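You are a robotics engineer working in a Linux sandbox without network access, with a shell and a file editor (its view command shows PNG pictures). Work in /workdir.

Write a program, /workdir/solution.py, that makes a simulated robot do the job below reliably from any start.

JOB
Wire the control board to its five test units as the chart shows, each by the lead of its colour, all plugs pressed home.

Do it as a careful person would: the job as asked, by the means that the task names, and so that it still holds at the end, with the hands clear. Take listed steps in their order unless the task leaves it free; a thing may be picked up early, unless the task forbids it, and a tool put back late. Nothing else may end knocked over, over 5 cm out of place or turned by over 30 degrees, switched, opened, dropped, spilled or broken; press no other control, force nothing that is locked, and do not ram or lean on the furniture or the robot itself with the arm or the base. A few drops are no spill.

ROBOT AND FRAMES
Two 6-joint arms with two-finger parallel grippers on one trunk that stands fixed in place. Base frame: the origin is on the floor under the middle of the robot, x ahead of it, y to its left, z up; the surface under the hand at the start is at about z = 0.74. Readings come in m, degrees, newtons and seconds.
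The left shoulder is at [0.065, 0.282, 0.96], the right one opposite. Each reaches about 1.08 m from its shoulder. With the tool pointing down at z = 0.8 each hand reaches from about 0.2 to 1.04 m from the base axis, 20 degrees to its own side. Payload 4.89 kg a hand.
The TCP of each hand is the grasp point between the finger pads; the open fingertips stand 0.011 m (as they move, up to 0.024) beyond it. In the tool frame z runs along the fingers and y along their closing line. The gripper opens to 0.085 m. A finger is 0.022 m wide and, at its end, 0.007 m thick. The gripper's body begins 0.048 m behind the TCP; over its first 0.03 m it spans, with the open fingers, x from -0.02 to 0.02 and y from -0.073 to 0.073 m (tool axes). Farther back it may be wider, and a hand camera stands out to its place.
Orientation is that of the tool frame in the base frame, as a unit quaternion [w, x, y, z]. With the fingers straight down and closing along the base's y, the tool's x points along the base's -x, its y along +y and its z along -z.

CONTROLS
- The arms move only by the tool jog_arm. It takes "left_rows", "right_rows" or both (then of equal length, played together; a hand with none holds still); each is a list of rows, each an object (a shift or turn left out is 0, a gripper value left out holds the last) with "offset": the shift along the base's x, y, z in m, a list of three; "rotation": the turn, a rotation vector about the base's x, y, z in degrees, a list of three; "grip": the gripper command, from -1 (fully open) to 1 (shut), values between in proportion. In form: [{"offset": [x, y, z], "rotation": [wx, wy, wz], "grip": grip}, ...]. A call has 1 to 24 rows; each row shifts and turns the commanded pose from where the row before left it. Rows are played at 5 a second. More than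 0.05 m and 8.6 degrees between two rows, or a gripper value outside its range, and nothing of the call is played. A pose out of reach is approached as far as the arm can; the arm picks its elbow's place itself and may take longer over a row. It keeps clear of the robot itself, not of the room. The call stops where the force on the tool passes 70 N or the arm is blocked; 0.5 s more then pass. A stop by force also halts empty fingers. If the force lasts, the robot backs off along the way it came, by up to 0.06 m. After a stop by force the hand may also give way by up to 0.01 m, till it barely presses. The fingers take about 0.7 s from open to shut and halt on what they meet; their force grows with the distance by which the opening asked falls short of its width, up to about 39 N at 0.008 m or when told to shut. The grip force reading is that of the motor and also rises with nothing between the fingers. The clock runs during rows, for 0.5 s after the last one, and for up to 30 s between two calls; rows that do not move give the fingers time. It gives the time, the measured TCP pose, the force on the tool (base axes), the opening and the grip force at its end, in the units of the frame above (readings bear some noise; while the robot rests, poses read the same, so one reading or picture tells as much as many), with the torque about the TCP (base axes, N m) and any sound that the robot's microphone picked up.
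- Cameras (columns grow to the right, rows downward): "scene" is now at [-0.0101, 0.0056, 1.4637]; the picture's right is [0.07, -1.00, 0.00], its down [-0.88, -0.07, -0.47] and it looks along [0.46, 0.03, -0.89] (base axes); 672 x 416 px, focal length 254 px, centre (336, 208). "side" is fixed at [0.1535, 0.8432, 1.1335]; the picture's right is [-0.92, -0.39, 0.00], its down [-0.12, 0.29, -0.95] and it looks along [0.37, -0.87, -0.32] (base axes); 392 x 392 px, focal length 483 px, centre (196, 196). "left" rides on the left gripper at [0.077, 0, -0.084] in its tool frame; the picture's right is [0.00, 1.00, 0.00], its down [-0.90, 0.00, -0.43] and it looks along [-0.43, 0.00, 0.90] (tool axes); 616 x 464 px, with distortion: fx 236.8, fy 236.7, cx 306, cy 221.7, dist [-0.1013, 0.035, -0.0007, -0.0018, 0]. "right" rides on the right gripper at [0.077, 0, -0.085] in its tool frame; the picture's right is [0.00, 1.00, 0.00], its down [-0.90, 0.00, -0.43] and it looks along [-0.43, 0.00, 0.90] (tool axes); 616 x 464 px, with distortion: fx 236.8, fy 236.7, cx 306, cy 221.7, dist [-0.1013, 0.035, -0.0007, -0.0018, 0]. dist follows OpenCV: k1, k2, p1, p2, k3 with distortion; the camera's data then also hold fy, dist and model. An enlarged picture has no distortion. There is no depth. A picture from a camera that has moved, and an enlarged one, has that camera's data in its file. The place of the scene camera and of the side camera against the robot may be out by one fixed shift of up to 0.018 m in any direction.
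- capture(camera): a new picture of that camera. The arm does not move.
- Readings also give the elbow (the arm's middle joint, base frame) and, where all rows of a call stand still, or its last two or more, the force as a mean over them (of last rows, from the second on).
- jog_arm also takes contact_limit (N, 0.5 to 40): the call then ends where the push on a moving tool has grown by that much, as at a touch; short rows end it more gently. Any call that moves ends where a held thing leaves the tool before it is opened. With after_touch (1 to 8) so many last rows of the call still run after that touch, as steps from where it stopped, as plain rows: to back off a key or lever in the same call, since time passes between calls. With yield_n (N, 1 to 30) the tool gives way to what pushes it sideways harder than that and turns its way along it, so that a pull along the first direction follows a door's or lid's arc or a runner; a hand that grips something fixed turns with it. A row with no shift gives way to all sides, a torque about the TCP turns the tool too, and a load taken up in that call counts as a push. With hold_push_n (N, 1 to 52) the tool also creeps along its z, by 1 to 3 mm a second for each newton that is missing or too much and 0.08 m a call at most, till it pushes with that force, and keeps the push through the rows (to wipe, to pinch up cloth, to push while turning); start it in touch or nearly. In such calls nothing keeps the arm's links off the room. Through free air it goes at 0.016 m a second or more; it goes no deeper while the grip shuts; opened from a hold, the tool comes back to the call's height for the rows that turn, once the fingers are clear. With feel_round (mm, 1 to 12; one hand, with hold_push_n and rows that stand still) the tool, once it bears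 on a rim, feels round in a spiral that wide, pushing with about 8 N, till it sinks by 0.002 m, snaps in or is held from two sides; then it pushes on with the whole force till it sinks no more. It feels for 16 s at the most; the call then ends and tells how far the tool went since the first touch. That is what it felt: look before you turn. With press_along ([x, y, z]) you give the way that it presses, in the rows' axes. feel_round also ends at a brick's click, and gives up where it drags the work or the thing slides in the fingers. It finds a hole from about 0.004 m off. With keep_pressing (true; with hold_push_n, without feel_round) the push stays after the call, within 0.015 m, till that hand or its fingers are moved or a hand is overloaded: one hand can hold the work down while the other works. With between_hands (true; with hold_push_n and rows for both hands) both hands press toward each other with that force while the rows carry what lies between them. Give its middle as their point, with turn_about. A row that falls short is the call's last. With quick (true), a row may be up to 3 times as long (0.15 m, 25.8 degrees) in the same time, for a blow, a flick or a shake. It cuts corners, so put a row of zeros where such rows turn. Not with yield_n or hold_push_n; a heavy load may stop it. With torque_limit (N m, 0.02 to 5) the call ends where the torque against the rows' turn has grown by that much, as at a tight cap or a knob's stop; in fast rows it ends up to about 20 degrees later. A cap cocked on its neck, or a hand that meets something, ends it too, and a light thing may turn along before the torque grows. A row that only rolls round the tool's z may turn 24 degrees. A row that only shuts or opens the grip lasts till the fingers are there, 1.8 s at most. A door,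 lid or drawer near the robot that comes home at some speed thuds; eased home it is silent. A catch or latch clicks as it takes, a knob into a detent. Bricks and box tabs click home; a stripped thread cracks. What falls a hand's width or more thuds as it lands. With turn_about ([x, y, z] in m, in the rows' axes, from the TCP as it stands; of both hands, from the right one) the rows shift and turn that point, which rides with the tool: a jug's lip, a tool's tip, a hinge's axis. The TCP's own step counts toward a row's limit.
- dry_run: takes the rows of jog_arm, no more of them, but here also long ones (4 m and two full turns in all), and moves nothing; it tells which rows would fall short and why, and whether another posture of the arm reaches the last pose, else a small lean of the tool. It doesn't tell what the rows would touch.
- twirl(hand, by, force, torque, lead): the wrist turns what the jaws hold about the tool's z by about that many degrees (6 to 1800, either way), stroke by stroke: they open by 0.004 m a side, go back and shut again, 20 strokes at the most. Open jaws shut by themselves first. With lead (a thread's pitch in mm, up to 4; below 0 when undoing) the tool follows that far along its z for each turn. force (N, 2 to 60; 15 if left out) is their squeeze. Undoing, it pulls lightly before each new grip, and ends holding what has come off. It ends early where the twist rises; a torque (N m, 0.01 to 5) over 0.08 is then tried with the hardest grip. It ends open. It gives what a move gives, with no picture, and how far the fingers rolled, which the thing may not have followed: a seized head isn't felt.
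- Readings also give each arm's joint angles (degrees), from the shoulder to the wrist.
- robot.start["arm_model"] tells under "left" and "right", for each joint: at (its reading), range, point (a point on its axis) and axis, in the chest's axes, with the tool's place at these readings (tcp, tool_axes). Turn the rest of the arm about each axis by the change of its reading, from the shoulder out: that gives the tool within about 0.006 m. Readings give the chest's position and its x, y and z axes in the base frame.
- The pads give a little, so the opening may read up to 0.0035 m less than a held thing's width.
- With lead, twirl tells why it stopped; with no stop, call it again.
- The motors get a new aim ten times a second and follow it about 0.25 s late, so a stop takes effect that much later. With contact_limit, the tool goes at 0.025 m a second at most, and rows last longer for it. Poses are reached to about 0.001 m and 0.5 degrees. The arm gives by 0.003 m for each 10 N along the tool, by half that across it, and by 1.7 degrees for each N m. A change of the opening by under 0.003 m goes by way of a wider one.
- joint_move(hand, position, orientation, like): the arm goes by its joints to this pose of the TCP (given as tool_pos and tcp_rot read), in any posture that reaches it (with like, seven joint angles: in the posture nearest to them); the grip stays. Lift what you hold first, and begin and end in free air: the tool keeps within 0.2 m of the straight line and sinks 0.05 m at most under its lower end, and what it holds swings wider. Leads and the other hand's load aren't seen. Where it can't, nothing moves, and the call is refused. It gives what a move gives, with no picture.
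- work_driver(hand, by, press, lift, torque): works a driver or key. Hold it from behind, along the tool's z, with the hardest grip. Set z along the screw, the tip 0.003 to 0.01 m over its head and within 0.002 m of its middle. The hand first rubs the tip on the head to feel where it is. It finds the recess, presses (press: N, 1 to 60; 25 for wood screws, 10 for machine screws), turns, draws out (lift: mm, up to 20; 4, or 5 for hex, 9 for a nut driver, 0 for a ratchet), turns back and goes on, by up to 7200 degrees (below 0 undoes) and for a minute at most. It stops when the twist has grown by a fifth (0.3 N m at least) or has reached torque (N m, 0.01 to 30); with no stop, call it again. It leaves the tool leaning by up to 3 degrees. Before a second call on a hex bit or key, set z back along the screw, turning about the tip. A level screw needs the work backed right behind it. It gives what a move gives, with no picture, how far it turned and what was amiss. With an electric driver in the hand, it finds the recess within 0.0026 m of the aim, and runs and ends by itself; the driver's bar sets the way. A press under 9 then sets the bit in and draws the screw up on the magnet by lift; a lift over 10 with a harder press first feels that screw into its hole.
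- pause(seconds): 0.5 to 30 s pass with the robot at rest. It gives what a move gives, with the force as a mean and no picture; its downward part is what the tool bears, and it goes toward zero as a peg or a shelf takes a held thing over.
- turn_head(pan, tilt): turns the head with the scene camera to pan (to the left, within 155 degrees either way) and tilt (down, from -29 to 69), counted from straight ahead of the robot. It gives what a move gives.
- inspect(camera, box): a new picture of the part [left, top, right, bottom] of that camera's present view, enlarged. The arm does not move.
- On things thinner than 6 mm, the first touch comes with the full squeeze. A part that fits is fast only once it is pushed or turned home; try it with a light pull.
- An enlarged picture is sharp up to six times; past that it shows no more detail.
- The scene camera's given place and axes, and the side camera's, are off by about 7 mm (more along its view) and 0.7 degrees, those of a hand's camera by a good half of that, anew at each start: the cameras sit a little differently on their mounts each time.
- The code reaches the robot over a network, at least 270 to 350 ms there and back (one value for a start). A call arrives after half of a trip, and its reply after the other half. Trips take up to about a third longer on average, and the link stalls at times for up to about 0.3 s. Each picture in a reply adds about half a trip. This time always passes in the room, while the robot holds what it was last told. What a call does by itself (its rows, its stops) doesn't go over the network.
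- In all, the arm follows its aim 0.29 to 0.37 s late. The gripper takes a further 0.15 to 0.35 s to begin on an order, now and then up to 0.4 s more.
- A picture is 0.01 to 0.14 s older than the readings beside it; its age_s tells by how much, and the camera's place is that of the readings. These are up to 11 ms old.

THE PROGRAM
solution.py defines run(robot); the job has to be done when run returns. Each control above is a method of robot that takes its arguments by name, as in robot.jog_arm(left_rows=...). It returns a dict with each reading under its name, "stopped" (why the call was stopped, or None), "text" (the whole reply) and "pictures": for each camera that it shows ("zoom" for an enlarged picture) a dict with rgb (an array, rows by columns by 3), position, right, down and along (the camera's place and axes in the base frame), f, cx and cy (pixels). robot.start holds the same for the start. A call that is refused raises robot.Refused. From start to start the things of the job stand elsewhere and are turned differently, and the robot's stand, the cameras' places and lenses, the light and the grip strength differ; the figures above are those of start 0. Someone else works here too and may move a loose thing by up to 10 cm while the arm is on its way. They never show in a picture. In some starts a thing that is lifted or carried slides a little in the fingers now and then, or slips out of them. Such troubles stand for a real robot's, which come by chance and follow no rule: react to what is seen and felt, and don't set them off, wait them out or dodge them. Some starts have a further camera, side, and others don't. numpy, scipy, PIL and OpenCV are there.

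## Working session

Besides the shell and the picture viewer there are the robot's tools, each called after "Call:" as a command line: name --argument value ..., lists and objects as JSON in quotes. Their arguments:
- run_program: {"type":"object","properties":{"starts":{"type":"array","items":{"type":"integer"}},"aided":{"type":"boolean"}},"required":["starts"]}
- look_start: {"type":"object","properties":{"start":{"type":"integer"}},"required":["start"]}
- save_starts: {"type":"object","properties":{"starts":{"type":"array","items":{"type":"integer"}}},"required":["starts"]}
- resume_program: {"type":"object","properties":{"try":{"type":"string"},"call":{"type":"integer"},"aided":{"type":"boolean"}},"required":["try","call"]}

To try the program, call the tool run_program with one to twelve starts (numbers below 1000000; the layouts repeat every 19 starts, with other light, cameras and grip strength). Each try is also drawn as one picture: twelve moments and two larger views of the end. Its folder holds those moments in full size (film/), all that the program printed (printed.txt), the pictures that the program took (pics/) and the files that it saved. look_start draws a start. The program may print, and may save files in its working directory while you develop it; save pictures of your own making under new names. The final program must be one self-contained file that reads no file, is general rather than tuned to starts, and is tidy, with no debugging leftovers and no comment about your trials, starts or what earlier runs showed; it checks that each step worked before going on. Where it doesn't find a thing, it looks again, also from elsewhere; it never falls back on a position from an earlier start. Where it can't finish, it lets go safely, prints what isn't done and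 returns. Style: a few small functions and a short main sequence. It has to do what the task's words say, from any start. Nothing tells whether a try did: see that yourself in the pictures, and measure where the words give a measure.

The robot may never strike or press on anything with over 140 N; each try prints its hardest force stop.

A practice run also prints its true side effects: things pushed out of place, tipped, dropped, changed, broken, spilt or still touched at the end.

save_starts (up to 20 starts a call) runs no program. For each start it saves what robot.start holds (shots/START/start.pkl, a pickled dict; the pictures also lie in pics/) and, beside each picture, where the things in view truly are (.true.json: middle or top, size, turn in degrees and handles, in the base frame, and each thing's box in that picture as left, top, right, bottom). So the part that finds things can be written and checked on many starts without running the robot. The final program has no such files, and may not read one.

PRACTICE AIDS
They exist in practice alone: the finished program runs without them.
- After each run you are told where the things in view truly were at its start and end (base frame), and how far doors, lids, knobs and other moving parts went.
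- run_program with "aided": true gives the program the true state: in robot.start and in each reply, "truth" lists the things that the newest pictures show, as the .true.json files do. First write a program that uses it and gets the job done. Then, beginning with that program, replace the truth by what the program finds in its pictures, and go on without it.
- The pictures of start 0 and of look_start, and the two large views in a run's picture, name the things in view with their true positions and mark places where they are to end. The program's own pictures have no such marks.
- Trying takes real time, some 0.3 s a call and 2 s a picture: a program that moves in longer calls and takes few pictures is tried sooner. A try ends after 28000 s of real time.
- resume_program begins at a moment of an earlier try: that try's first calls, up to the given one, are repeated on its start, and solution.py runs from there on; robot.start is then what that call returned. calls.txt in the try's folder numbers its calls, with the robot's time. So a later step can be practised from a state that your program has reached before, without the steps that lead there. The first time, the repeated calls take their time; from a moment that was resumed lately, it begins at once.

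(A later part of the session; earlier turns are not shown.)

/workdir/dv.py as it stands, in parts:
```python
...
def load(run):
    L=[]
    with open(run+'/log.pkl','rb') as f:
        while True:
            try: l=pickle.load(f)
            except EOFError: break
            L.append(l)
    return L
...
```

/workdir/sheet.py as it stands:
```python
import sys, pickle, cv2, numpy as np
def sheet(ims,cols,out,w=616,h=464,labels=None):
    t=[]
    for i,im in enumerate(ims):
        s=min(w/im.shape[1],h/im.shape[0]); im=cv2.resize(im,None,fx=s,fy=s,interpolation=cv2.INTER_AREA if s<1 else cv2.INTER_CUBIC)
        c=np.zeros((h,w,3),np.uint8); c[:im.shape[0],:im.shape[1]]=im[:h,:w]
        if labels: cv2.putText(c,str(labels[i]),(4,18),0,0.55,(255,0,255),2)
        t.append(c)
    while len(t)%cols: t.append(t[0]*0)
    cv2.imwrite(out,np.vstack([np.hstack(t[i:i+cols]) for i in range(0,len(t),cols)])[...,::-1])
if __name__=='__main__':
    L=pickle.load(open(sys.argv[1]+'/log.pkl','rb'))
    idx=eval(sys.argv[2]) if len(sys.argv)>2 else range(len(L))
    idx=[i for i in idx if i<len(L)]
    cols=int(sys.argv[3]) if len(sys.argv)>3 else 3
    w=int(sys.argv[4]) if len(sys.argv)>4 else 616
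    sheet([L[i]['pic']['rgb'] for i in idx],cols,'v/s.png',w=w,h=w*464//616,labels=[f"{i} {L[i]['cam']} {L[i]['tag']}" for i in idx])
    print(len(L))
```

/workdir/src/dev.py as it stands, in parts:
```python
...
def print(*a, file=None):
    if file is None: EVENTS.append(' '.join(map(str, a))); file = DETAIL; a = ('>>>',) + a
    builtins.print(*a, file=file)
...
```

```bash
cd /workdir && grep -n -m1 -B8 "stops so far" runs/013_start13/detail.txt | cut -c1-420; echo; grep -n -B3 -A3 "the hand did not get" runs/013_start12/detail.txt | cut -c1-300;  grep -h "= adjust" -A1 runs/013_start*/detail.txt | head -4 | cut -c1-600; cat src/b2_plug.py
```

```text
921-= measure_held blue[-0.0043  0.      0.0272][ -0. -19.  90.] q0.99  cpu 2.2
922-  #616 t=1217.6 R 13  [0.4495, -0.2908, 0.8223] [91. 71. -0.] F [0.3, 0.4, -0.3] gap 0.0123 
923-sweep_mouth right [ 0.4501 -0.2702  0.7928] axes[90. 71.  0.] 
924-  #617 t=1220.0 R 2 {'contact_limit': 3} [0.4508, -0.2891, 0.8012] [90. 71. -0.] F [-0.3, 1.0, 0.2] gap 0.0123 stopped in row 2 (right hand): the force on the tool changed by as much as was asked; the commanded pose now lies on the row's line, as far along as the tool got stopped in row 2 (right hand): the force on the tool changed by as much as was asked; the commanded pose now lies on the row's line, as far alo
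925-  #618 t=1222.3 R 3 {'contact_limit': 9} [0.4495, -0.2656, 0.8027] [90. 71. -0.] F [0.0, -0.2, -0.2] gap 0.0123 
926-= sweep_mouth None  cpu 0.0
927-  #619 t=1223.7 R 2 {'contact_limit': 7} [0.4506, -0.2708, 0.8049] [90. 71. -0.] F [0.5, -0.2, 0.7] gap 0.0123 
928-press_home right 
929:  #620 t=1230.5 R 5 {'hold_push_n': 16, 'feel_round': 6, 'press_along': [0, 0, -1]} [0.4509, -0.2689, 0.795] [90. 70.  1.] F [-0.1, 3.3, 0.6] gap 0.0123 stopped in row 5 (right hand): the force on the tool passed its limit at 70 N (the readings are from after the stop); the commanded pose is now the measured one the right tool went since the first touch: [0.0004, 0.0017, -0.0059] stops so far: 1, the hardest at 7

884-take_seated left  (blue, unit) 
885-  #591 t=1153.3 L 2  [0.3514, 0.2506, 0.9585] [ 0. 12. -0.] F [0.6, 0.5, -0.2] gap 0.0222 
886-  #592 t=1156.5 L 18  [0.3254, -0.1358, 0.9436] [-0. 30. -0.] F [-0.1, 0.0, 0.4] gap 0.0222  left hand out of reach, approached as far as the arm can: row 11 (row 11: the arm would meet the other arm; short by 0.027 m and 1.0 degrees)
887:>>> blue lead: the hand did not get through
888-= check_seated None  cpu 1.9
889-  #593 t=1161.0 L 17  [0.4495, 0.3291, 1.379] [-0.  0. -0.] F [0.4, 0.2, -0.1] gap 0.0222 
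890->>> All five leads are plugged in.
= adjust ([[0.5002, -0.19, 0.7765], [0.5001, -0.13, 0.7765], [0.5002, -0.07, 0.7765], [0.5001, 0.0061, 0.7765], [0.5001, 0.0381, 0.7765], [0.5001, 0.0701, 0.7766], [0.5, 0.1021, 0.7765], [0.5001, 0.1341, 0.7765], [0.5002, 0.2202, 0.7763], [0.5001, 0.3003, 0.7765]], [ 0.0003 -0.003   0.0019 -0.0038  0.0041 -0.0016 -0.0014  0.0017 -0.0006])  cpu 1.4
  #28 t=51.7 R 16  [0.4488, -0.3288, 1.3789] [0. 0. 0.] F [-0.3, -0.5, -0.3] gap 0.0854 
--
= adjust ([[0.4997, -0.1902, 0.7767], [0.4998, -0.1302, 0.7768], [0.4998, -0.0702, 0.7768], [0.5001, 0.0059, 0.7766], [0.5001, 0.0379, 0.7767], [0.5001, 0.0698, 0.7767], [0.5001, 0.1018, 0.7767], [0.5002, 0.1339, 0.7767], [0.5001, 0.2198, 0.7767], [0.5002, 0.2999, 0.7767]], [ 0.0033 -0.003   0.0014  0.0013  0.006  -0.0042 -0.0007 -0.0004 -0.0003])  cpu 1.7
# ---------------------------------------------------------------- seeing plugs

class Plug:
    """A plug's pose: the middle of its body; axes toward the tip, across its wide and its thin side."""

    def __init__(self, colour, centre, axes, quality=0.0):
        self.colour, self.centre, self.axes, self.quality = colour, centre, axes, quality
        self.body, self.blade = SIZES[colour]

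    @property
    def tip(self):
        return self.centre + (self.body[0] + 2 * self.blade[0]) * self.axes[:, 0]

    def carried(self, place, axes):
        """This pose, given in a frame with that place and those axes, in the frame outside."""
        return Plug(self.colour, place + axes @ self.centre, axes @ self.axes, self.quality)

    def seen_from(self, place, axes):
        return self.carried(-axes.T @ place, axes.T)

    def width(self, direction):
        return 2 * np.abs(direction @ self.axes) @ self.body

    def squared(self, direction):
        """This pose, turned a little so that one of its side faces looks along the direction."""
        face = self.axes[:, 1 + np.abs(direction @ self.axes[:, 1:]).argmax()]
        change = Rotation.align_vectors([direction * np.sign(direction @ face)], [face])[0].as_matrix()
        return Plug(self.colour, self.centre.copy(), change @ self.axes, self.quality)


def colour_map(view, colour):
    """How well each pixel fits a colour, from 0 to 1."""
    hue, tolerance, palest, deepest, darkest = HUES[colour]
    h, s, v = cv2.split(cv2.cvtColor(cv2.GaussianBlur(view.rgb, (0, 0), 0.8), cv2.COLOR_RGB2HSV))
    margins = [(tolerance - np.abs((h - hue + 180) % 360 - 180)) / 6, (s - palest) / 0.08,
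               (deepest - s) / 0.08, (v - darkest) / (0.4 * darkest)]
    return np.clip(np.min(margins, 0) + 0.5, 0, 1)


def slopes(image, blur):
    image = cv2.GaussianBlur(image, (0, 0), blur)
    return [cv2.Sobel(image, cv2.CV_32F, dx, 1 - dx, scale=1 / 8) for dx in (1, 0)]


def edge_map(view):
    """Thin edges, each with its strength along twice its angle."""
    dx, dy = slopes(np.log(view.rgb + 0.06), 1.2)
    thin = cv2.Canny(np.int16(dx * 4000), np.int16(dy * 4000), 16, 32, L2gradient=True) > 0
    power = (dx * dx + dy * dy).sum(2) + 1e-9
    weight = thin / (power + 0.025 * np.sqrt(power))
    return np.dstack([(dx * dx - dy * dy).sum(2) * weight, (2 * dx * dy).sum(2) * weight])


def box_edges(half):
    """Points on a box's edges, with each edge's direction, its two faces' normals and the length stood for."""
    samples = []
    for axis in range(3):
        along, first, second = np.roll(np.eye(3), -axis, 0)
        count = max(2, round(half[axis] / 0.0015))
        for a, b in ((1, 1), (1, -1), (-1, 1), (-1, -1)):
            for share in (np.arange(count) + 0.5) * 2 / count - 1:
                point = (share * along + a * first + b * second) * half
                samples.append([point, along, a * first, b * second, np.full(3, 2000 * half[axis] / count)])
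    return np.array(samples).transpose(1, 0, 2)


def behind_box(points, eye, half):
    ray = eye - points + 1e-9
    near, far = (-half - points) / ray, (half - points) / ray
    return np.maximum(np.minimum(near, far).max(-1), 0) < np.maximum(near, far).min(-1)


class PlugMatcher:
    """Scores poses of a plug by how its outline, edges and colours meet those in some views."""

    def __init__(self, colour, views, centre, seated=False):
        self.colour, self.views, self.seated = colour, views, seated
        body, blade = SIZES[colour]
        self.parts = [(np.zeros(3), body, ROUND, box_edges(body - ROUND)),
                      ((body[0] + blade[0]) * X, blade, 0.0004, box_edges(blade - 0.0004))]
        self.spine = np.outer([-0.024, -0.02, -0.016, -0.007, 0, 0.007, 0.016, 0.019], X)
        self.scales = [view.f / ((centre - view.place) @ view.axes[:, 2]) for view in views]
        self.maps = [(edge_map(view), colour_map(view, colour), colour_map(view, "blade")) for view in views]
        self.fields = {}

    def blurred(self, blur):
        if blur not in self.fields:
            self.fields[blur] = []
            for scale, (edges, *colours) in zip(self.scales, self.maps):
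                size = max(blur * scale, 1.0)
                near_edges = cv2.GaussianBlur(edges, (0, 0), size)
                parts = [np.dstack([near_edges, *slopes(colour, size)]) * size * 2.5 for colour in colours]
                self.fields[blur].append((parts, cv2.GaussianBlur(np.dstack(colours), (0, 0), size)))
        return self.fields[blur]

    def outline(self, part, eye):
        """Edge points of a part as seen from the eye, their outward normals, weights and which are its rim."""
        middle, _, radius, (points, along, first, second, length) = self.parts[part]
        sight = eye - middle - points
        sight /= np.linalg.norm(sight, axis=-1, keepdims=True)
        away, toward = np.sort([(sight * first).sum(-1), (sight * second).sum(-1)], 0)
        rim = away < 0
        normal = np.cross(along, sight)
        foreshortening = np.linalg.norm(normal, axis=-1, keepdims=True) + 1e-9
        normal *= np.sign((normal * (first + second)).sum(-1, keepdims=True)) / foreshortening
        points = middle + points + radius * np.where(rim[..., None], normal, (first + second) * 0.707)
        other, half = self.parts[1 - part][:2]
        shown = np.where(rim, toward > 0, np.clip(away / 0.2 - 0.5, 0, 1))
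        shown *= ~behind_box(points - other, eye - other, half - 0.0003)
        return points, normal, shown * length[:, 0] * foreshortening[..., 0], rim

    def score(self, centres, axes, blur):
        total, to_room = 0, axes.transpose(0, 2, 1)
        for view, (fields, colours) in zip(self.views, self.blurred(blur)):
            eye = (view.place - centres)[:, None] @ axes
            for part, field in enumerate(fields[:1] if self.seated else fields):
                points, normal, weight, rim = self.outline(part, eye)
                right, down = ((normal @ to_room) @ view.axes[:, :2]).transpose(2, 0, 1)
                size = np.hypot(right, down) + 1e-9
                right, down = right / size, down / size
                cos2, sin2, rise_x, rise_y = view.sample(centres[:, None] + points @ to_room, field).transpose(2, 0, 1)
                edge = np.clip(cos2 * (right ** 2 - down ** 2) + sin2 * 2 * right * down, 0, 1)
                fall = -(rise_x * right + rise_y * down)
                total += (weight * np.where(rim, edge + fall - 0.3, 0.7 * edge - 0.15)).sum(1) * (1 + 0.5 * part)
            own, pale = view.sample(centres[:, None] + self.spine @ to_room, colours).transpose(2, 0, 1)
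            total += 8 * (own[:, :6] - 1).sum(1) + 8 * (pale[:, 6:] - 1).sum(1) * (not self.seated)
        return total / (100 * len(self.views))

    def refine(self, plug, blur, steps_to_pose, rounds, prior):
        """The best pose near a given one, by drawing poses ever closer about the best so far."""
        mean, spread = np.zeros(len(steps_to_pose)), np.eye(len(steps_to_pose))
        for _ in range(rounds):
            steps = np.vstack([mean, mean + RANDOM.normal(size=(63, len(mean))) @ np.linalg.cholesky(spread).T])
            shifts, turns = np.hsplit(steps @ steps_to_pose, 2)
            centres, axes = plug.centre + shifts, Rotation.from_rotvec(turns, degrees=True).as_matrix() @ plug.axes
            scores = self.score(centres, axes, blur) - (prior(centres, axes) if prior else 0)
            order = np.argsort(-scores)[:10]
            spread = 0.6 * spread + 0.04 * (steps[order] - mean).T @ (steps[order] - mean)
            mean = steps[order].mean(0)
        return Plug(self.colour, centres[order[0]], axes[order[0]], scores[order[0]])

    def best(self, guesses, shifts=(X, Y, Z), turns=(X, Y, Z), prior=None):
        """The best pose that the guesses lead to by shifts along and turns about the given axes."""
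        for keep, blur, shift, twist, rounds in ((5, 0.0015, 0.002, 18, 7), (3, 0.0006, 0.001, 9, 12),
                                                 (1, 0.0003, 0.0005, 4, 22)):
            freedom = block_diag(shift * np.array(shifts), twist * np.array(turns))
            guesses = [self.refine(plug, blur, freedom, rounds, prior) for plug in guesses]
            guesses = sorted(guesses, key=lambda plug: -plug.quality)[:keep]
        return guesses[0]


def lumps(view, colour, centre, reach):
    """Places, at the centre's height, of patches of a colour that are thicker than a cord."""
    step = max(reach / 300, 0.0003)
    grid = plan_grid(centre, reach, reach, step)
    mask = (view.sample(grid, colour_map(view, colour)) > 0.5) & view.sees(grid)
    thickness = cv2.distanceTransform(np.uint8(mask), cv2.DIST_L2, 5) * step
    count, parts = cv2.connectedComponents(np.uint8(thickness > 0.0044))
    cores = [parts == i for i in range(1, count)]
    return [grid[core].mean(0) for core in cores if core.sum() * step ** 2 > 2e-5 and thickness[core].max() < 0.014]


def meeting_point(views, points):
    """The point nearest to each view's line of sight through its point, and how far it misses them."""
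    rays = [unit(point - view.place) for view, point in zip(views, points)]
    across = [np.eye(3) - np.outer(ray, ray) for ray in rays]
    point = np.linalg.solve(sum(across), sum(a @ view.place for a, view in zip(across, views)))
    return point, max(np.linalg.norm(a @ (point - view.place)) for a, view in zip(across, views))


def fit_plug(colour, views, centre):
    guesses = [Plug(colour, centre, turn(Z, yaw) @ turn(Y, 10) @ turn(X, roll))
               for yaw in range(0, 360, 45) for roll in (0, 60, 120)]
    return PlugMatcher(colour, views, centre).best(guesses)


def fit_held_plug(view, expected, closing):
    """The pose of a plug between the pads, which may have slid or swivelled from the expected one."""
    def prior(centres, frames):
        misfits = [(centres - expected.centre) @ unit(expected.centre - view.place) / 0.002,
                   np.linalg.norm(frames[:, :, 0] - expected.axes[:, 0], axis=1) / 0.07]
        return 0.04 * np.log1p(np.square(misfits)).sum(0)

    guesses = [Plug(expected.colour, expected.centre + slide * expected.axes[:, 0], turn(closing, swivel) @ expected.axes)
               for slide in (-0.008, -0.003, 0, 0.004, 0.009) for swivel in (-15, 0, 15)]
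    return PlugMatcher(expected.colour, [view], expected.centre).best(guesses, turns=[closing], prior=prior)


def fit_again(view, plug):
    """The pose of a lying plug that may have been nudged since it was measured."""
    guesses = [Plug(plug.colour, plug.centre + shift, plug.axes) for shift in 0.005 * np.array([0 * X, X, -X, Y, -Y])]
    return PlugMatcher(plug.colour, [view], plug.centre).best(guesses, shifts=[X, Y], turns=[Z])


def standing_out(view, home):
    """How far a plug stands out of its socket, and how well it is seen there."""
    heights, shifts = np.arange(-0.003, 0.01, 0.0002), np.arange(-0.0008, 0.001, 0.0004)
    centres = np.array([home.centre + height * Z + shift * Y for height in heights for shift in shifts])
    matcher = PlugMatcher(home.colour, [view], home.centre, seated=True)
    scores = matcher.score(centres, np.tile(home.axes, (len(centres), 1, 1)), 0.0004)
    return centres[scores.argmax(), 2] - home.centre[2], scores.max()
```

```bash
cd /workdir && cat dv.py; cat off.py; cat src/b_survey.py
```

```text
import pickle, cv2, numpy as np, sys
from sheet import sheet
def load(run):
    L=[]
    with open(run+'/log.pkl','rb') as f:
        while True:
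            try: l=pickle.load(f)
            except EOFError: break
            L.append(l)
    return L
def pic(l):
    p=dict(l['pic']); p['rgb']=cv2.imdecode(p['rgb'],1); return p
if __name__=='__main__':
    L=load('runs/'+sys.argv[1]); q=sys.argv[2]
    idx=eval(q) if q[0] in '[r(' and q[-1] in '])' else [i for i,l in enumerate(L) if any(l['tag'].startswith(k) for k in q.split(','))]
    idx=[i for i in idx if i<len(L)]
    cols=int(sys.argv[3]) if len(sys.argv)>3 else 4; w=int(sys.argv[4]) if len(sys.argv)>4 else 460
    sheet([pic(L[i])['rgb'] for i in idx],cols,'v/s.png',w=w,h=w*3//4,labels=[f"{i} {L[i]['tag']}" for i in idx]); print(len(L),idx)
import pickle, sys, time
exec(open('src/a_base.py').read()+open('src/b_survey.py').read()+open('src/b2_plug.py').read()+open('src/c_hand.py').read()+open('src/d_plan.py').read()+open('src/e_work.py').read())
from dv import load,pic
from sheet import sheet
np.set_printoptions(precision=1,suppress=True,linewidth=200)
def white_of(L):
    v=View(pic(L[10])).correct(L[-1]['err']); m=in_one_row(socket_marks(v,0.777))
    return np.median(v.sample(plan_grid(m[1]-0.011*X,0.003,0.015,0.001)),axis=(0,1))
def view(l,white):
    v=View(pic(l)).correct(l['err']); v.rgb=v.rgb/np.float32(l.get('white',white)); return v
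def overlay(v,p,half=170):
    im=np.clip(v.rgb*170,0,255).astype(np.uint8); m=PlugMatcher.__new__(PlugMatcher)
    PlugMatcher.__init__(m,p.colour,[],p.centre)
    eye=((v.place-p.centre)@p.axes)[None,None]
    for part in (0,1):
        pts,n,w,rim=m.outline(part,eye)
        for q,ww,r in zip(v.pixel(p.centre+pts[0]@p.axes.T),w[0],rim[0]):
            if ww>0: cv2.circle(im,(int(q[0]*16),int(q[1]*16)),26,(255,0,255) if r else (0,255,255),-1,cv2.LINE_AA,4)
    c=v.pixel(p.centre)
    return cv2.getRectSubPix(im,(2*half,2*half),(float(c[0]),float(c[1])))
def angs(p):
    y,pi,r=Rotation.from_matrix(p.axes).as_euler('ZYX',degrees=True); return np.array([y,pi,(r+90)%180-90])
def results(run):
    R=[]
    with open(f'runs/{run}/res.pkl','rb') as f:
        while True:
            try: R.append(pickle.load(f))
            except EOFError: return R
def mk(d): return Plug(d['colour'],d['centre'],d['axes'],d['quality'])
# ---------------------------------------------------------------- chart, sockets and labels

def word_shape(rgb):
    """A printed word, cut to its bounds and scaled so that two prints can be compared."""
    dark = ink(rgb, 15)
    count, parts, stats, _ = cv2.connectedComponentsWithStats(np.uint8(dark > 0.5 * dark.max()))
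    letters = [i for i in range(1, count)
               if 0.6 * stats[1:, 3].max() < stats[i, 3] and stats[i, 2] > 1]
    left, top, width, height = cv2.boundingRect(np.uint8(np.isin(parts, letters)))
    shape = cv2.resize(dark[top:top + height, left:left + width], (72, 14), interpolation=cv2.INTER_AREA)
    shape = cv2.GaussianBlur(shape, (0, 0), 1.0)
    return unit((shape - shape.mean()).ravel())


def chart_boxes(rgb):
    """Corners of the outlined name boxes, clockwise from the top left."""
    for level in (0.12, 0.08, 0.16, 0.05):
        outlines, _ = cv2.findContours(np.uint8(ink(rgb, 21) < level), cv2.RETR_LIST, cv2.CHAIN_APPROX_NONE)
        boxes = []
        for outline in outlines:
            hull = cv2.convexHull(outline)
            corners = cv2.approxPolyDP(hull, 0.03 * cv2.arcLength(hull, True), True)[:, 0]
            short, long = sorted(cv2.minAreaRect(hull)[1])
            if len(corners) == 4 and short > 14 and 2.2 < long / short < 4 \
                    and cv2.contourArea(outline) > 0.7 * short * long:
                offsets = (corners - corners.mean(0)) / [3, 1]
                boxes.append(np.float32(corners[np.argsort(np.arctan2(*offsets.T[::-1]))]))
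        if len(boxes) >= 10:
            size = np.median([cv2.contourArea(box) for box in boxes])
            boxes = [box for box in boxes if 0.6 < cv2.contourArea(box) / size < 1.6]
        if len(boxes) == 10:
            return boxes
    raise Trouble("the chart's boxes were not found")


def straightened(rgb, corners):
    frame = np.float32([[-2, -3], [122, -3], [122, 43], [-2, 43]])
    return cv2.warpPerspective(rgb, cv2.getPerspectiveTransform(np.float32(corners), frame), (120, 40))


def read_chart(rgb):
    """The chart's lines as {colour: (shape of the port's name, shape of the unit's name)}."""
    boxes = sorted(chart_boxes(rgb), key=lambda box: box[:, 0].mean())
    ports, units = (sorted(side, key=lambda box: box[:, 1].mean()) for side in (boxes[:5], boxes[5:]))
    names, misfits = [], []
    for port, device in zip(ports, units):
        names.append([word_shape(straightened(rgb, box)) for box in (port, device)])
        paper = np.percentile(straightened(rgb, port), 75, axis=(0, 1))
        between = straightened(rgb, [port[1], device[0], device[3], port[2]]) / paper
        lines = cv2.blur(np.float32(np.percentile(between, 75, axis=1)), (1, 5))
        bar = lines[lines.sum(1).argmin()]
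        misfits.append([np.linalg.norm(bar - tint) for tint in TINTS.values()])
    _, colours = linear_sum_assignment(misfits)
    return {list(TINTS)[colour]: pair for colour, pair in zip(colours, names)}


def socket_marks(view, height):
    """Middles of the small dark rectangles on light faces that lie at this height."""
    step = 0.0005
    grid = plan_grid(view.point(np.array(view.rgb.shape[1::-1]) / 2, height), 0.2, 0.4, step)
    plan = view.sample(grid)
    dark = ink(plan, 25)
    outlines, _ = cv2.findContours(np.uint8(dark > 0.17), cv2.RETR_LIST, cv2.CHAIN_APPROX_NONE)
    marks = []
    for outline in outlines:
        left, top, width, depth = cv2.boundingRect(outline)
        if not (17 <= width <= 34 and 9 <= depth <= 24 and 1.15 < width / depth < 2.2
                and cv2.contourArea(outline) > 0.72 * (width - 1) * (depth - 1) and min(left, top) > 8):
            continue
        around = np.s_[top - 8:top + depth + 8, left - 8:left + width + 8]
        rim = np.ones(dark[around].shape, bool)
        rim[4:-4, 4:-4] = False
        face = np.median(plan[around][rim], 0)
        if dark[around][rim].mean() < 0.06 and face.min() > 0.75 * face.max() and view.sees(grid[around]).all():
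            weight = np.clip(dark[around] * 6 - 0.6, 0, 1) * ~rim
            marks.append(np.tensordot(weight, grid[around], 2) / weight.sum())
    return marks


def in_one_row(marks):
    """The most marks that stand on one line across the bench, from right to left."""
    marks = np.reshape(sorted(marks, key=lambda mark: mark[1]), (-1, 3))
    best = marks[:0]
    for i, first in enumerate(marks):
        for last in marks[i + 1:]:
            along = unit(last - first)
            row = marks[np.abs((marks - first) @ np.cross(Z, along)) < 0.004]
            if along[1] > 0.95 and len(row) > len(best):
                best = row
    return best


def adjust(views, sockets, offset):
    """Sockets and the hand camera's mounting error that agree best with all the views."""
    sightings = []
    for view in views:
        for mark in socket_marks(view, sockets[:, 2].mean()):
            gaps = np.linalg.norm(sockets - mark, axis=1)
            if gaps.min() < 0.014:
                sightings.append((view, gaps.argmin(), view.pixel(mark)))
    if np.bincount([index for _, index, _ in sightings], minlength=len(sockets)).min() < 1:
        raise Trouble("a socket was not seen from near")

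    def misfit(values):
        error, places = np.r_[values[:6], offset], values[6:].reshape(-1, 3)
        pixels = [view.correct(error).pixel(places[index]) - seen for view, index, seen in sightings]
        level = places[:, 2] - places[:, 2].mean()
        return np.r_[np.ravel(pixels), level / 0.001, values[:3] / 0.02, values[3:6] / 0.03]

    fit = least_squares(misfit, np.r_[np.zeros(6), sockets.ravel()], loss="soft_l1", f_scale=0.4, x_scale=0.001)
    if np.median(np.abs(fit.fun)) > 0.6:
        raise Trouble("the views of the sockets disagree")
    return fit.x[6:].reshape(-1, 3), np.r_[fit.x[:6], offset]


def label_shape(views, socket, half_width):
    """The word printed before a socket, from the view that shows it largest."""
    grid = plan_grid(socket - LABEL_BEFORE * X, 0.0075, half_width, 0.0003)
    showing = [view for view in views if view.sees(grid).all()]
    if not showing:
        raise Trouble("a label was not seen")
    view = max(showing, key=lambda v: cv2.contourArea(np.float32(v.pixel(grid[[0, 0, -1, -1], [0, -1, -1, 0]]))))
    return word_shape(view.sample(grid))


def assign_sockets(chart, sockets, views):
    """{colour: (board port, unit socket)}; the board's ports are the five closest together."""
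    first = np.argmin(sockets[4:, 1] - sockets[:-4, 1])
    on_board = np.isin(np.arange(10), np.arange(first, first + 5))
    sides = []
    for side, group in enumerate((sockets[on_board], sockets[~on_board])):
        half_width = min(np.diff(group[:, 1]).min() / 2, 0.024)
        labels = [label_shape(views, socket, half_width) for socket in group]
        likeness = np.array([[words[side] @ label for label in labels] for words in chart.values()])
        rows, columns = linear_sum_assignment(-likeness)
        if (likeness.argmax(1) != columns).sum() > 1 or likeness[rows, columns].mean() < 0.6:
            raise Trouble("the labels do not match the chart")
        sides.append(group[columns])
    return dict(zip(chart, zip(*sides)))
```

```bash
cd /workdir && cat > hist.py <<'E'
import sys,pickle,numpy as np
from dv import load
for run in sys.argv[1:]:
    L=load('runs/'+run); W=pickle.load(open(f'runs/{run}/wiring.pkl','rb'))[0]
    print('==',run)
    for col,pair in W.items():
        for end,s in zip(('port','unit'),pair):
            out=[];last=None
            for i,l in enumerate(L):
                for t in l['truth'] or []:
                    if t['name']==col+' plug' and np.linalg.norm(np.array(t['centre'])-s-[0,0,0.0113])<0.006:
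                        v=(round((t['centre'][2]-0.788)*1e3,1),round(t['tilt']))
                        if v!=last: out.append(f"p{i}:{v[0]:g}/{v[1]}"); last=v
            print(col,end,' '.join(out))
E
python3 hist.py 013_start10 013_start13 013_start8; python3 - <<'E'
from dv import load
L=load('runs/013_start10'); print([t for t in L[-3]['truth']][:3])
E
```

```text
== 013_start10
brown port p38:1/6 p44:1/5
brown unit p44:0/1 p82:0/0
red port p26:2/6 p32:2/5 p44:2/4
red unit p32:0/0 p38:0/1
yellow port p82:0/2
yellow unit p88:1/4 p94:1/3 p102:1/2
white port p57:0/1 p70:0/0
white unit p76:0/0
blue port p94:0/4 p99:0/1
blue unit p105:0/2
== 013_start13
brown port p52:0/3 p64:0/2
brown unit p70:0/0
red port p32:1/7 p37:1/6 p63:1/5 p95:1/3 p100:1/2 p122:1/0
red unit p38:0/3 p57:0/2
yellow port p95:1/3 p112:1/4
yellow unit p106:0/0
white port p76:0/3 p122:0/2
white unit p87:0/1
blue port p122:0/2 p128:0/1 p136:0/2
blue unit p136:1/2
== 013_start8
brown port p38:0/5 p43:0/4 p62:1/4
brown unit p44:0/0
red port p26:0/1
red unit p32:0/3 p38:0/2 p44:0/3
yellow port p62:0/1 p74:0/0
yellow unit p68:0/1
white port p50:0/2 p80:0/1
white unit p56:1/4 p67:1/3 p80:1/2
blue port p74:0/0
blue unit p80:1/7
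[{'name': 'brown lead', 'centre': [0.553, 0.169, 0.84], 'corners': [[0.497, 0.135, 0.809], [0.622, 0.163, 0.85], [0.623, 0.165, 0.841], [0.5, 0.22, 0.813]], 'top_z': 0.866}, {'name': 'brown plug', 'centre': [0.499, 0.134, 0.789], 'size': [0.016, 0.013, 0.042], 'yaw': 90.0, 'tilt': 5, 'foot_top_z': [0.768, 0.811]}, {'name': 'brown plug', 'centre': [0.5, 0.22, 0.788], 'size': [0.016, 0.013, 0.042], 'yaw': -90.0, 'tilt': 0, 'foot_top_z': [0.767, 0.809]}]
```

```bash
cd /workdir && grep -E "^  #(6[0-9]|7[0-6]) |^= (measure_held|fit_held)" runs/013_start10/detail.txt | cut -c1-520; echo; grep -E "^  #(10[0-8]) |^= (measure_held|fit_held)" runs/013_start13/detail.txt | head -14| cut -c1-520
```

```text
  #60 t=110.0 L 2  [0.3344, -0.0949, 0.7639] [-105.  -53.    0.] F [-0.2, -0.2, 0.6] gap 0.0159 
  #61 t=111.9 L 4  [0.335, -0.0947, 0.8595] [-105.  -53.    0.] F [0.7, 0.5, 0.2] gap 0.0159 
  #62 t=117.5 L 23  [0.298, -0.011, 0.8901] [ -0. -15.  -0.] F [0.5, -0.6, -0.8] gap 0.0159 
  #64 t=119.7 L 4  [0.3711, 0.0703, 0.8836] [  0. -15.   0.] F [-0.4, 0.3, -0.9] gap 0.0159 
  #65 pic 25 measure_held red
= fit_held_plug red[0.3689 0.07   0.8564][180.  36.  -0.] q1.10 ERR [-0.1 -0.  -3.6] dtilt 2 cpu 0.8
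= fit_held_plug red[0.3687 0.0682 0.8595][180.  38.  90.] q0.47 ERR [-0.3 -1.8 -0.5] dtilt -0 cpu 0.7
= measure_held red[-0.0049  0.      0.0268][ -0. -51.   0.] q1.10  cpu 1.6
  #67 t=125.0 L 9  [0.459, 0.071, 0.8334] [ 0. 39. -0.] F [0.4, -0.3, -0.6] gap 0.0159 
  #68 t=127.4 L 2 {'contact_limit': 7} [0.4797, 0.07, 0.8182] [-0. 39.  0.] F [0.0, -0.5, 0.2] gap 0.0159 
  #69 t=138.3 L 5 {'hold_push_n': 16, 'feel_round': 6, 'press_along': [0, 0, -1]} [0.4762, 0.0695, 0.8027] [-0. 46.  1.] F [0.9, -1.4, 1.6] gap 0.0159 stopped in row 5 (left hand): it sank and bears again, or is held from two sides; the commanded pose is now the measured one the left tool went since the first touch: [-0.0039, -0.0004, -0.0066] heard: snap stopped in row 5 (left hand): it sank and bears again, or is held from two sides; the commanded pose is now the measured one
  #70 t=140.2 L 2  [0.4762, 0.0695, 0.8026] [-0. 46.  1.] F [0.3, 0.3, -0.1] gap 0.0247 
  #71 t=142.4 L 6  [0.3617, 0.0677, 0.914] [-0. 46.  1.] F [0.4, -0.7, -0.3] gap 0.0247 
  #72 t=144.0 L 3  [0.3621, 0.0675, 0.9599] [-0. 46.  1.] F [0.0, 0.5, 0.5] gap 0.0247 
  #73 t=146.9 L 9  [0.4598, 0.0483, 1.0205] [  0. -15.   0.] F [0.0, 0.3, -0.1] gap 0.0247 
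  #74 pic 26 plug_spots red
  #75 pic 27 plug_spots red
  #76 t=149.8 L 3  [0.4852, 0.0239, 0.9588] [  0. -10.   0.] F [0.7, -0.2, -0.1] gap 0.0247 
= fit_held_plug red[0.3686 0.2605 0.8581][90. 30. 90.] q0.99 ERR [-0.4  0.5 -0.9] dtilt 2 cpu 1.5
= fit_held_plug red[0.367  0.2614 0.8596][90. 30. -0.] q0.60 ERR [-2.   1.4  0.6] dtilt 2 cpu 1.5
= measure_held red[-0.0041  0.      0.0266][  0. -45.  90.] q0.99  cpu 3.1
= fit_held_plug brown[0.3647 0.1336 0.8579][-180.   16.   -0.] q1.09 ERR [-0.3 -0.4 -3.1] dtilt 12 cpu 1.2
= fit_held_plug brown[0.3649 0.135  0.8605][-180.   30.   90.] q0.58 ERR [-0.1  1.  -0.5] dtilt -2 cpu 1.3
= measure_held brown[-0.0025  0.      0.0279][ -0. -31.   0.] q1.09  cpu 2.5
= fit_held_plug brown[0.37   0.2645 0.8604][90. 30. 90.] q0.94 ERR [ 0.   0.5 -0.6] dtilt -1 cpu 1.2
= fit_held_plug brown[0.3684 0.2649 0.858 ][90. 16. -0.] q0.54 ERR [-1.6  0.9 -3. ] dtilt 13 cpu 1.0
= measure_held brown[-0.0004  0.      0.0244][  0. -45.  90.] q0.94  cpu 2.2
= fit_held_plug white[0.3672 0.0067 0.8593][180.  38.  -0.] q0.96 ERR [ 0.2 -0.3 -1.7] dtilt -1 cpu 1.3
= fit_held_plug white[0.3676 0.0066 0.8585][180.  43.  90.] q0.54 ERR [ 0.6 -0.4 -2.5] dtilt -6 cpu 1.3
= measure_held white[-0.0043  0.      0.0248][ -0. -53.   0.] q0.96  cpu 2.6
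= fit_held_plug white[0.3654 0.0061 0.8619][-180.   40.   -0.] q0.85 ERR [-0.6  0.1 -0.1] dtilt -0 cpu 1.2
= fit_held_plug white[0.3668 0.0061 0.8614][-180.   39.   90.] q0.48 ERR [ 0.8  0.1 -0.6] dtilt 1 cpu 1.2
= measure_held white[-0.0003  0.      0.0235][ -0. -56.   0.] q0.85  cpu 2.4
= fit_held_plug white[ 0.3658 -0.1287  0.8611][180.  25.  -0.] q0.94 ERR [-0.2  0.3  0.1] dtilt 1 cpu 1.0
= fit_held_plug white[ 0.3659 -0.1287  0.862 ][180.  32.  90.] q0.47 ERR [-0.1  0.3  1. ] dtilt -6 cpu 1.0
= measure_held white[-0.0009  0.      0.0247][ -0. -40.   0.] q0.94  cpu 2.0
= fit_held_plug yellow[0.3672 0.1013 0.859 ][-180.   37.   -0.] q0.95 ERR [ 0.2 -0.7 -2. ] dtilt 1 cpu 1.3
= fit_held_plug yellow[0.3672 0.1012 0.8592][-180.   37.   90.] q0.52 ERR [ 0.2 -0.8 -1.8] dtilt 1 cpu 1.2
= measure_held yellow[-0.004   0.      0.0252][ -0. -52.   0.] q0.95  cpu 2.5
= fit_held_plug yellow[ 0.3665 -0.0693  0.8562][180.  19.   0.] q1.12 ERR [-0.5 -0.3 -0.8] dtilt 6 cpu 1.2
= fit_held_plug yellow[ 0.3662 -0.0693  0.8562][180.  17. -90.] q0.54 ERR [-0.8 -0.3 -0.8] dtilt 8 cpu 1.1
= measure_held yellow[-0.0036  0.      0.0293][ -0. -34.   0.] q1.12  cpu 2.4
= fit_held_plug blue[0.3682 0.0375 0.8581][180.  37.  -0.] q0.97 ERR [ 0.2 -0.5 -1.9] dtilt 1 cpu 1.2
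= fit_held_plug blue[0.3682 0.0373 0.8592][180.  43.  90.] q0.57 ERR [ 0.2 -0.7 -0.8] dtilt -5 cpu 1.2
= measure_held blue[-0.0039  0.      0.0252][ -0. -52.   0.] q0.97  cpu 2.4
= fit_held_plug blue[0.3632 0.0364 0.8609][-180.   40.   -0.] q0.87 ERR [-0.8 -0.6 -0.1] dtilt 1 cpu 1.0
= fit_held_plug blue[0.3631 0.0363 0.8608][-180.   49.   90.] q0.52 ERR [-0.9 -0.7 -0.2] dtilt -8 cpu 0.7
= measure_held blue[-0.0003  0.      0.0234][ -0. -55.   0.] q0.87  cpu 1.7
= fit_held_plug blue[ 0.3674 -0.162   0.8574][180.  32.  -0.] q1.01 ERR [ 0.4 -0.  -1.6] dtilt 0 cpu 1.2
= fit_held_plug blue[ 0.3678 -0.1617  0.8566][180.  34.  90.] q0.61 ERR [ 0.8  0.3 -2.4] dtilt -2 cpu 1.0
= measure_held blue[-0.0049  0.      0.027 ][ -0. -46.   0.] q1.01  cpu 2.3

= fit_held_plug red[0.3184 0.021  0.8602][-180.   18.   -0.] q1.00 ERR [-0.6 -1.  -1.8] dtilt 21 cpu 0.9
= fit_held_plug red[0.3185 0.0194 0.8595][-180.   18.   90.] q0.53 ERR [-0.5 -2.6 -2.5] dtilt 21 cpu 0.7
= measure_held red[-0.0033  0.      0.0255][ -0. -33.   0.] q1.00  cpu 1.7
= fit_held_plug red[0.3231 0.068  0.8594][ 90.  33. -90.] q0.84 ERR [ 0.1 -0.  -2.6] dtilt 6 cpu 1.5
= fit_held_plug red[0.3246 0.0688 0.861 ][90. 36.  0.] q0.61 ERR [ 1.6  0.8 -1. ] dtilt 3 cpu 1.4
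= measure_held red[-0.0038  0.      0.0252][ -0. -49. -90.] q0.84  cpu 3.0
  #100 t=184.6 L 10  [0.4516, 0.0581, 0.8308] [-90.  42.  -0.] F [-1.3, -0.1, -0.2] gap 0.0132 
  #101 t=186.8 L 2 {'contact_limit': 7} [0.4494, 0.039, 0.8159] [-90.  41.   0.] F [-0.3, 0.9, 0.1] gap 0.0132 
  #102 t=191.1 L 5 {'hold_push_n': 16, 'feel_round': 6, 'press_along': [0, 0, -1]} [0.4498, 0.0401, 0.8036] [-90.  44.   0.] F [0.2, 0.4, 1.7] gap 0.0132 stopped in row 5 (left hand): it sank and bears again, or is held from two sides; the commanded pose is now the measured one the left tool went since the first touch: [0.0, 0.0014, -0.006] heard: snap stopped in row 5 (left hand): it sank and bears again, or is held from two sides; the commanded pose is now the measured one
  #103 t=193.0 L 2  [0.4498, 0.0401, 0.8036] [-90.  44.   0.] F [0.1, 0.2, -0.8] gap 0.0221 
  #104 t=195.1 L 5  [0.4505, 0.1503, 0.9172] [-90.  44.   0.] F [-0.3, -0.1, 0.0] gap 0.0221 
  #105 t=196.7 L 3  [0.4493, 0.1486, 0.9602] [-90.  44.   0.] F [-1.0, -0.1, -0.3] gap 0.0221 
  #106 t=200.8 L 15  [0.4105, -0.0004, 1.0192] [ -0. -15.  -0.] F [0.3, -0.7, -0.5] gap 0.0221 
  #107 pic 32 plug_spots red
```

```bash
cd /workdir && python3 dv.py 013_start10 "range(105,115)" 5 380
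```

```text
115 [105, 106, 107, 108, 109, 110, 111, 112, 113, 114]
```

View /workdir/v/s.png

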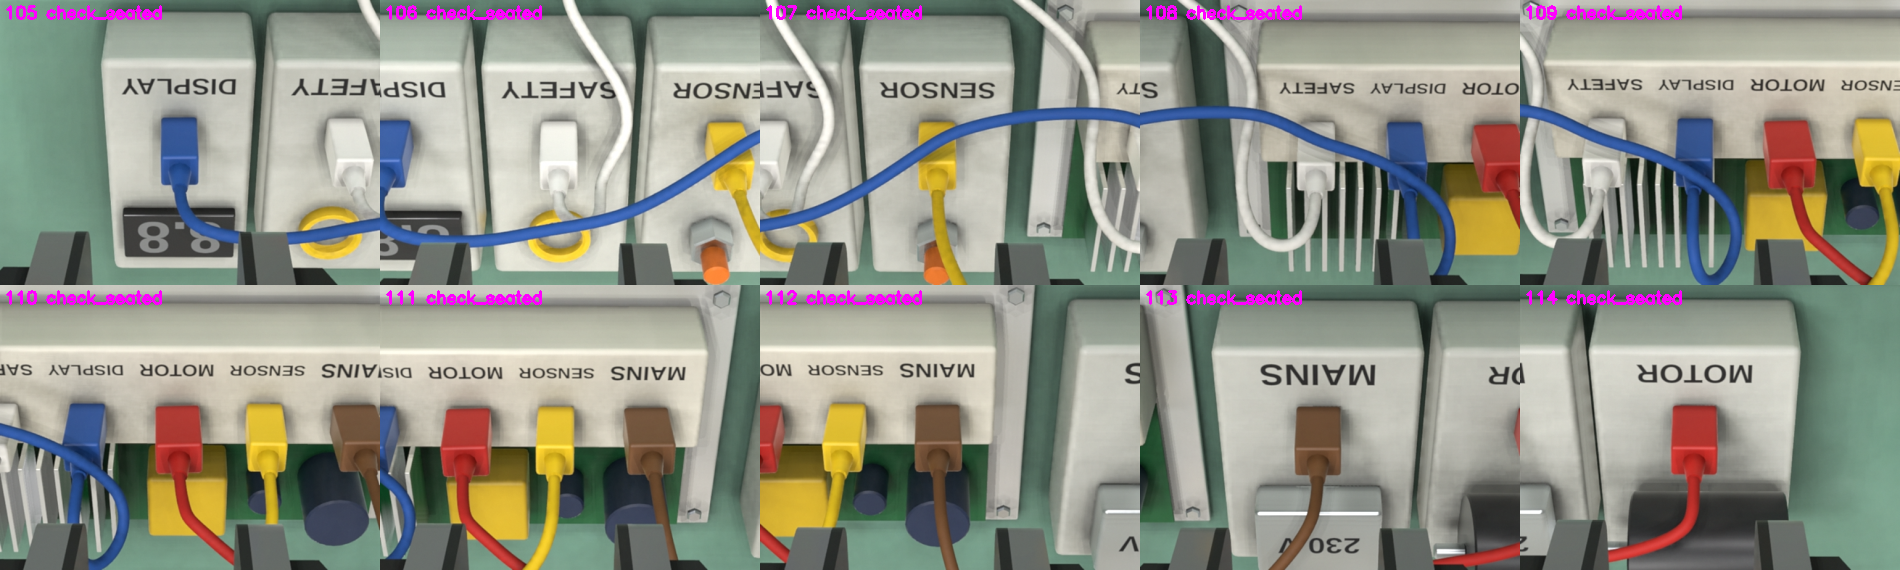

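```bash
cd /workdir && sed -i 's/<0.006:/<0.012:/' hist.py && for r in runs/0{08,09,10,11,12,13}_*; do [ -f $r/wiring.pkl ] && python3 hist.py ${r#runs/} 2>/dev/null| grep -E "==|:[2-9](\.[0-9])?/|:1[0-9]/" | cut -c1-200; done | grep -B1 -v "==" | grep -v "^--"; grep -l "heard: pop" runs/0*/detail.txt | wc -l;  grep -h -B1 "heard: pop" runs/0*/detail.txt | grep -v "^--" | grep -v "= take_seated" | grep -v "^= " | cut -c1-200 | head -40
```

```text
== 010_start0
red port p402:0/5 p407:0/4 p443:0/3 p601:3/16 p639:3/14 p640:3/15 p829:3/24 p842:3/47 p843:-2/78 p850:-2/79
red unit p905:2/8 p945:2/0 p946:2/1 p947:2/6 p1079:1/10 p1080:2/9
white unit p74:1/4 p561:0/2 p706:2/3 p778:0/3 p828:0/2 p830:0/1 p946:0/2 p961:0/1
blue port p308:1/7 p316:1/6 p321:1/5 p432:1/4 p437:1/9 p438:1/4 p500:3/6 p601:3/7 p639:2/5 p640:2/3 p829:0/3 p842:1/8 p843:2/38 p844:3/37 p849:3/36 p858:1/4 p904:1/6 p905:1/5 p945:0/3 p946:0/2 p947:2/
blue unit p302:0/4 p307:1/4 p308:1/3 p317:1/2 p401:1/4 p427:1/5 p437:1/9 p438:1/5 p443:1/4 p1080:1/5 p1100:5/6
== 010_start2
blue port p219:1/1 p225:1/2 p229:1/3 p281:1/4 p298:1/6 p303:1/5 p308:1/6 p522:1/5 p625:1/6 p652:2/6 p657:2/12 p658:2/11 p678:2/17 p679:2/18 p681:2/16 p692:2/18 p693:2/17 p774:1/4 p789:1/3
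blue unit p193:0/0 p644:1/4 p650:1/3 p651:1/2 p657:1/1 p733:1/14 p734:1/12 p735:2/7 p759:0/1 p765:0/0
== 010_start4
blue unit p50:0/0 p55:4/3 p65:4/2
== 010_start7
blue unit p91:0/0 p229:0/3 p234:0/2 p293:3/6 p316:3/7
== 012_start12
brown port p94:2/8 p100:1/1
yellow unit p66:2/3 p71:1/2 p134:1/1
== 013_start10
red port p26:2/6 p32:2/5 p44:2/4
13
  #235 t=476.1 jog_arm 2 {} [0.436, -0.18, 0.806] [-0.4 37.   0.4] F [0.3, -0.7, 0.0] gap 0.0128 
  #236 t=479.2 jog_arm 10 {} [0.3198, -0.1797, 0.8845] [  0.4 -14.8   0.3] F [0.2, 0.2, 0.5] gap 0.0128  heard: pop
  #510 t=1014.1 jog_arm 2 {} [0.4361, -0.1798, 0.8062] [-0.3 37.3  0.5] F [0.9, -1.2, -0.2] gap 0.0134 
  #511 t=1017.1 jog_arm 10 {} [0.3217, -0.18, 0.883] [  0.  -15.1   0. ] F [0.1, 0.4, 0.1] gap 0.0134  heard: pop
  #865 t=1734.4 jog_arm 2 {} [0.437, -0.1205, 0.8058] [-0.5 37.   0.2] F [0.2, 0.3, 1.0] gap 0.0133 
  #866 t=1737.4 jog_arm 10 {} [0.322, -0.1208, 0.8841] [  0.1 -14.8   0.1] F [0.1, 0.9, -0.6] gap 0.0133  heard: pop
  #1147 t=2294.1 jog_arm 2 {} [0.4352, 0.0837, 0.8051] [ 0.1 36.7 -0.4] F [0.1, 1.6, 1.0] gap 0.0159 
  #1148 t=2297.1 jog_arm 10 {} [0.3209, 0.0846, 0.8817] [ -0.2 -14.8  -0. ] F [-0.5, -0.1, 0.8] gap 0.0159  heard: pop
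  #1485 t=2925.7 jog_arm 2 {} [0.4372, -0.0436, 0.8057] [-0.1 36.8 -0.1] F [-3.1, -1.5, 1.5] gap 0.0129 
  #1486 t=2928.7 jog_arm 10 {} [0.3203, -0.0429, 0.8839] [  0.  -14.8   0.4] F [3.2, 0.8, -1.0] gap 0.0129  heard: pop, pop
  #1722 t=3395.5 jog_arm 2 {} [0.4361, -0.1797, 0.8059] [ 0.1 37.2 -0.3] F [0.4, -1.8, 1.0] gap 0.0127 
  #1723 t=3398.6 jog_arm 10 {} [0.3214, -0.1809, 0.8836] [ -0.3 -15.4   0.4] F [-0.7, -0.5, -0.6] gap 0.0127  heard: pop
  #2100 t=4160.6 jog_arm 2 {} [0.436, -0.1792, 0.806] [ 0.5 37.1 -0.4] F [-0.5, -3.0, 0.0] gap 0.0133 
  #2101 t=4163.7 jog_arm 10 {} [0.3206, -0.1799, 0.8838] [ -0.3 -14.9  -0.1] F [-0.6, 0.3, -0.4] gap 0.0133  heard: pop
  #2387 t=4681.4 jog_arm 10 {} [0.4503, 0.0291, 0.8381] [-90.5  46.9   0.5] F [0.0, -2.3, 17.9] gap 0.0127  heard: pop
  #2397 t=4711.4 jog_arm 2 {'contact_limit': 7} [0.4495, 0.0256, 0.8272] [-90.1  35.9   0. ] F [1.3, 0.6, -0.1] gap 0.0127 stopped in row 1 (left hand): the force on the tool changed by as much as was
  #2398 t=4729.3 jog_arm 5 {'hold_push_n': 16, 'feel_round': 6, 'press_along': [0, 0, -1]} [0.4511, 0.0257, 0.8159] [-89.5  42.   -2.2] F [0.4, 0.3, 2.9] gap 0.0127 stopped in row 5 (left hand): it sa
  #715 t=1399.2 jog_arm 2 {} [0.436, -0.0449, 0.8061] [ 0.3 37.1 -0.6] F [-2.7, -2.2, 3.0] gap 0.0139 
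  #716 t=1402.9 jog_arm 10 {} [0.3213, -0.0416, 0.8834] [  0.  -15.1   0.2] F [4.0, 2.3, -2.6] gap 0.0026  heard: pop
  #717 t=1404.3 jog_arm 2 {} [0.3209, -0.0418, 0.8849] [  0.  -15.1   0.2] F [4.2, 2.4, -2.0] gap 0.0026 
  #718 t=1408.4 jog_arm 18 {} [0.2673, -0.1681, 1.1278] [-35.6 -40.3   0.1] F [0.2, -1.0, -0.5] gap 0.0022  left hand out of reach, approached as far as the arm can: row 15 (row 15: the arm would meet
  #656 t=1288.7 jog_arm 2 {} [0.4361, -0.0689, 0.8051] [ 0.4 36.8 -0.4] F [-2.5, 0.5, 1.2] gap 0.0135 
  #657 t=1291.8 jog_arm 10 {} [0.3207, -0.0717, 0.8872] [ -0.5 -14.8  -0.2] F [0.4, -0.3, -0.4] gap 0.0131  heard: pop
  #1210 t=2300.8 jog_arm 2 {} [0.4372, -0.1305, 0.805] [ 0.  37.4  0. ] F [0.7, -0.4, 0.7] gap 0.0134 
  #1211 t=2303.8 jog_arm 10 {} [0.3197, -0.13, 0.8846] [  0.3 -15.2   0.3] F [-0.3, 0.1, 0.7] gap 0.0134  heard: pop
lay_down   white[-0.001  -0.      0.0219][ -0. -53.   0.] q0.00 {'drag': True}
  #1212 t=2307.6 jog_arm 18 {} [0.2451, -0.2405, 1.1316] [-29.7 -35.5  -0.1] F [0.4, -0.4, -0.9] gap 0.0129  left hand out of reach, approached as far as the arm can: row 14 (row 14: the arm is stretc
  #1501 t=2877.1 jog_arm 2 {} [0.4349, -0.1304, 0.8056] [ 0.  36.9 -0.5] F [-2.8, -3.6, 2.6] gap 0.0139 
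  #1502 t=2880.2 jog_arm 10 {} [0.3202, -0.1299, 0.8851] [ -0.  -14.9   0.6] F [0.5, 0.3, -0.5] gap 0.0131  heard: pop
  #1909 t=3801.8 jog_arm 2 {} [0.437, -0.1903, 0.805] [-0.1 36.9  0. ] F [-0.6, 2.2, 0.4] gap 0.0133 
  #1910 t=3804.8 jog_arm 10 {} [0.3221, -0.1893, 0.8829] [ -0.5 -15.1  -0.1] F [0.4, -0.2, -0.2] gap 0.0133  heard: pop
  #1911 t=3806.2 jog_arm 2 {} [0.3222, -0.1893, 0.8847] [ -0.5 -15.1  -0.1] F [0.1, 0.1, -0.1] gap 0.0133 
  #1912 t=3810.0 jog_arm 18 {} [0.2522, -0.2678, 1.1362] [-23.2 -30.4  -0.1] F [0.7, -0.3, -0.5] gap 0.0128  left hand out of reach, approached as far as the arm can: row 13 (row 13: joint 3 at its en
check_seated   
  #2200 t=4373.6 jog_arm 5 {} [0.4445, 0.3336, 0.9591] [-91.9  68.5   0.3] F [0.1, 0.6, -1.0] gap 0.022  heard: pop stops so far: 4, the hardest at 76 N
  #2296 t=4541.8 jog_arm 4 {} [0.4039, 0.0081, 0.8651] [ 0.1 38.2  0.1] F [0.6, 0.1, -0.9] gap 0.0132  stops so far: 4, the hardest at 76 N
  #2297 t=4544.4 jog_arm 8 {} [0.321, 0.0022, 0.8848] [ -0.1 -14.9  -0.5] F [1.5, -1.5, -0.8] gap 0.0128  heard: pop stops so far: 4, the hardest at 76 N
  #2360 t=4671.1 jog_arm 2 {} [0.4365, -0.1897, 0.8053] [ 0.2 37.1 -0.3] F [-0.5, -2.1, -0.4] gap 0.0132  stops so far: 4, the hardest at 76 N
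  #2361 t=4674.1 jog_arm 10 {} [0.3206, -0.1908, 0.8831] [ -0.1 -14.9   0.3] F [0.0, 0.1, -1.0] gap 0.0132  heard: pop stops so far: 4, the hardest at 76 N
  #369 t=714.8 jog_arm 2 {} [0.4855, 0.0838, 0.806] [ 0.4 37.1  0.2] F [0.3, 1.0, -0.2] gap 0.0159  hardest press of base, trunk or arm so far: 73 N
```

```bash
cd /workdir && grep -m2 "heard: snap" runs/013_start14/detail.txt | cut -c1-200; sed -n 68,74p runs/013_start14/calls.txt | cut -c1-150; cp solution.py keep_dev.py; cat > solution.py <<'E'
import numpy as np
def run(robot):
    def step(dz):
        r = robot.jog_arm(left_rows=[{"offset": [0, 0, dz]}, {}, {}, {}])
        t = robot.inspect(camera="left", box=[260, 120, 360, 200]).get("truth") or []
        t = [(x["foot_top_z"], x["tilt"]) for x in t if x["name"] == "red plug" and x["centre"][2] > 0.77]
        print(round(r["left_tool_pos"][2] * 1e3, 1), r["left_force"][2], t, [l for l in r["text"].splitlines() if "heard" in l] or "")
    for dz in [-0.001] * 4 + [0.001] * 6 + [0.0007] * 10 + [-0.0007] * 16:
        step(dz)
E
```

```text
  #73 t=135.1 L 5 {'hold_push_n': 16, 'feel_round': 6, 'press_along': [0, 0, -1]} [0.4301, 0.0197, 0.8039] [ 0. 41.  0.] F [1.1, 0.2, 0.6] gap 0.016 stopped in row 5 (left hand): it sank and bears aga
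  #108 t=200.4 R 5 {'hold_push_n': 16, 'feel_round': 6, 'press_along': [0, 0, -1]} [0.4302, 0.2499, 0.8039] [ 0. 45.  0.] F [-0.7, -0.2, 1.1] gap 0.016 stopped in row 5 (right hand): it sank and bears
68 118.3 s inspect
69 121.3 s dry_run
70 124.0 s jog_arm
71 126.1 s jog_arm
72 127.5 s jog_arm
73 135.1 s jog_arm
74 136.8 s jog_arm
```

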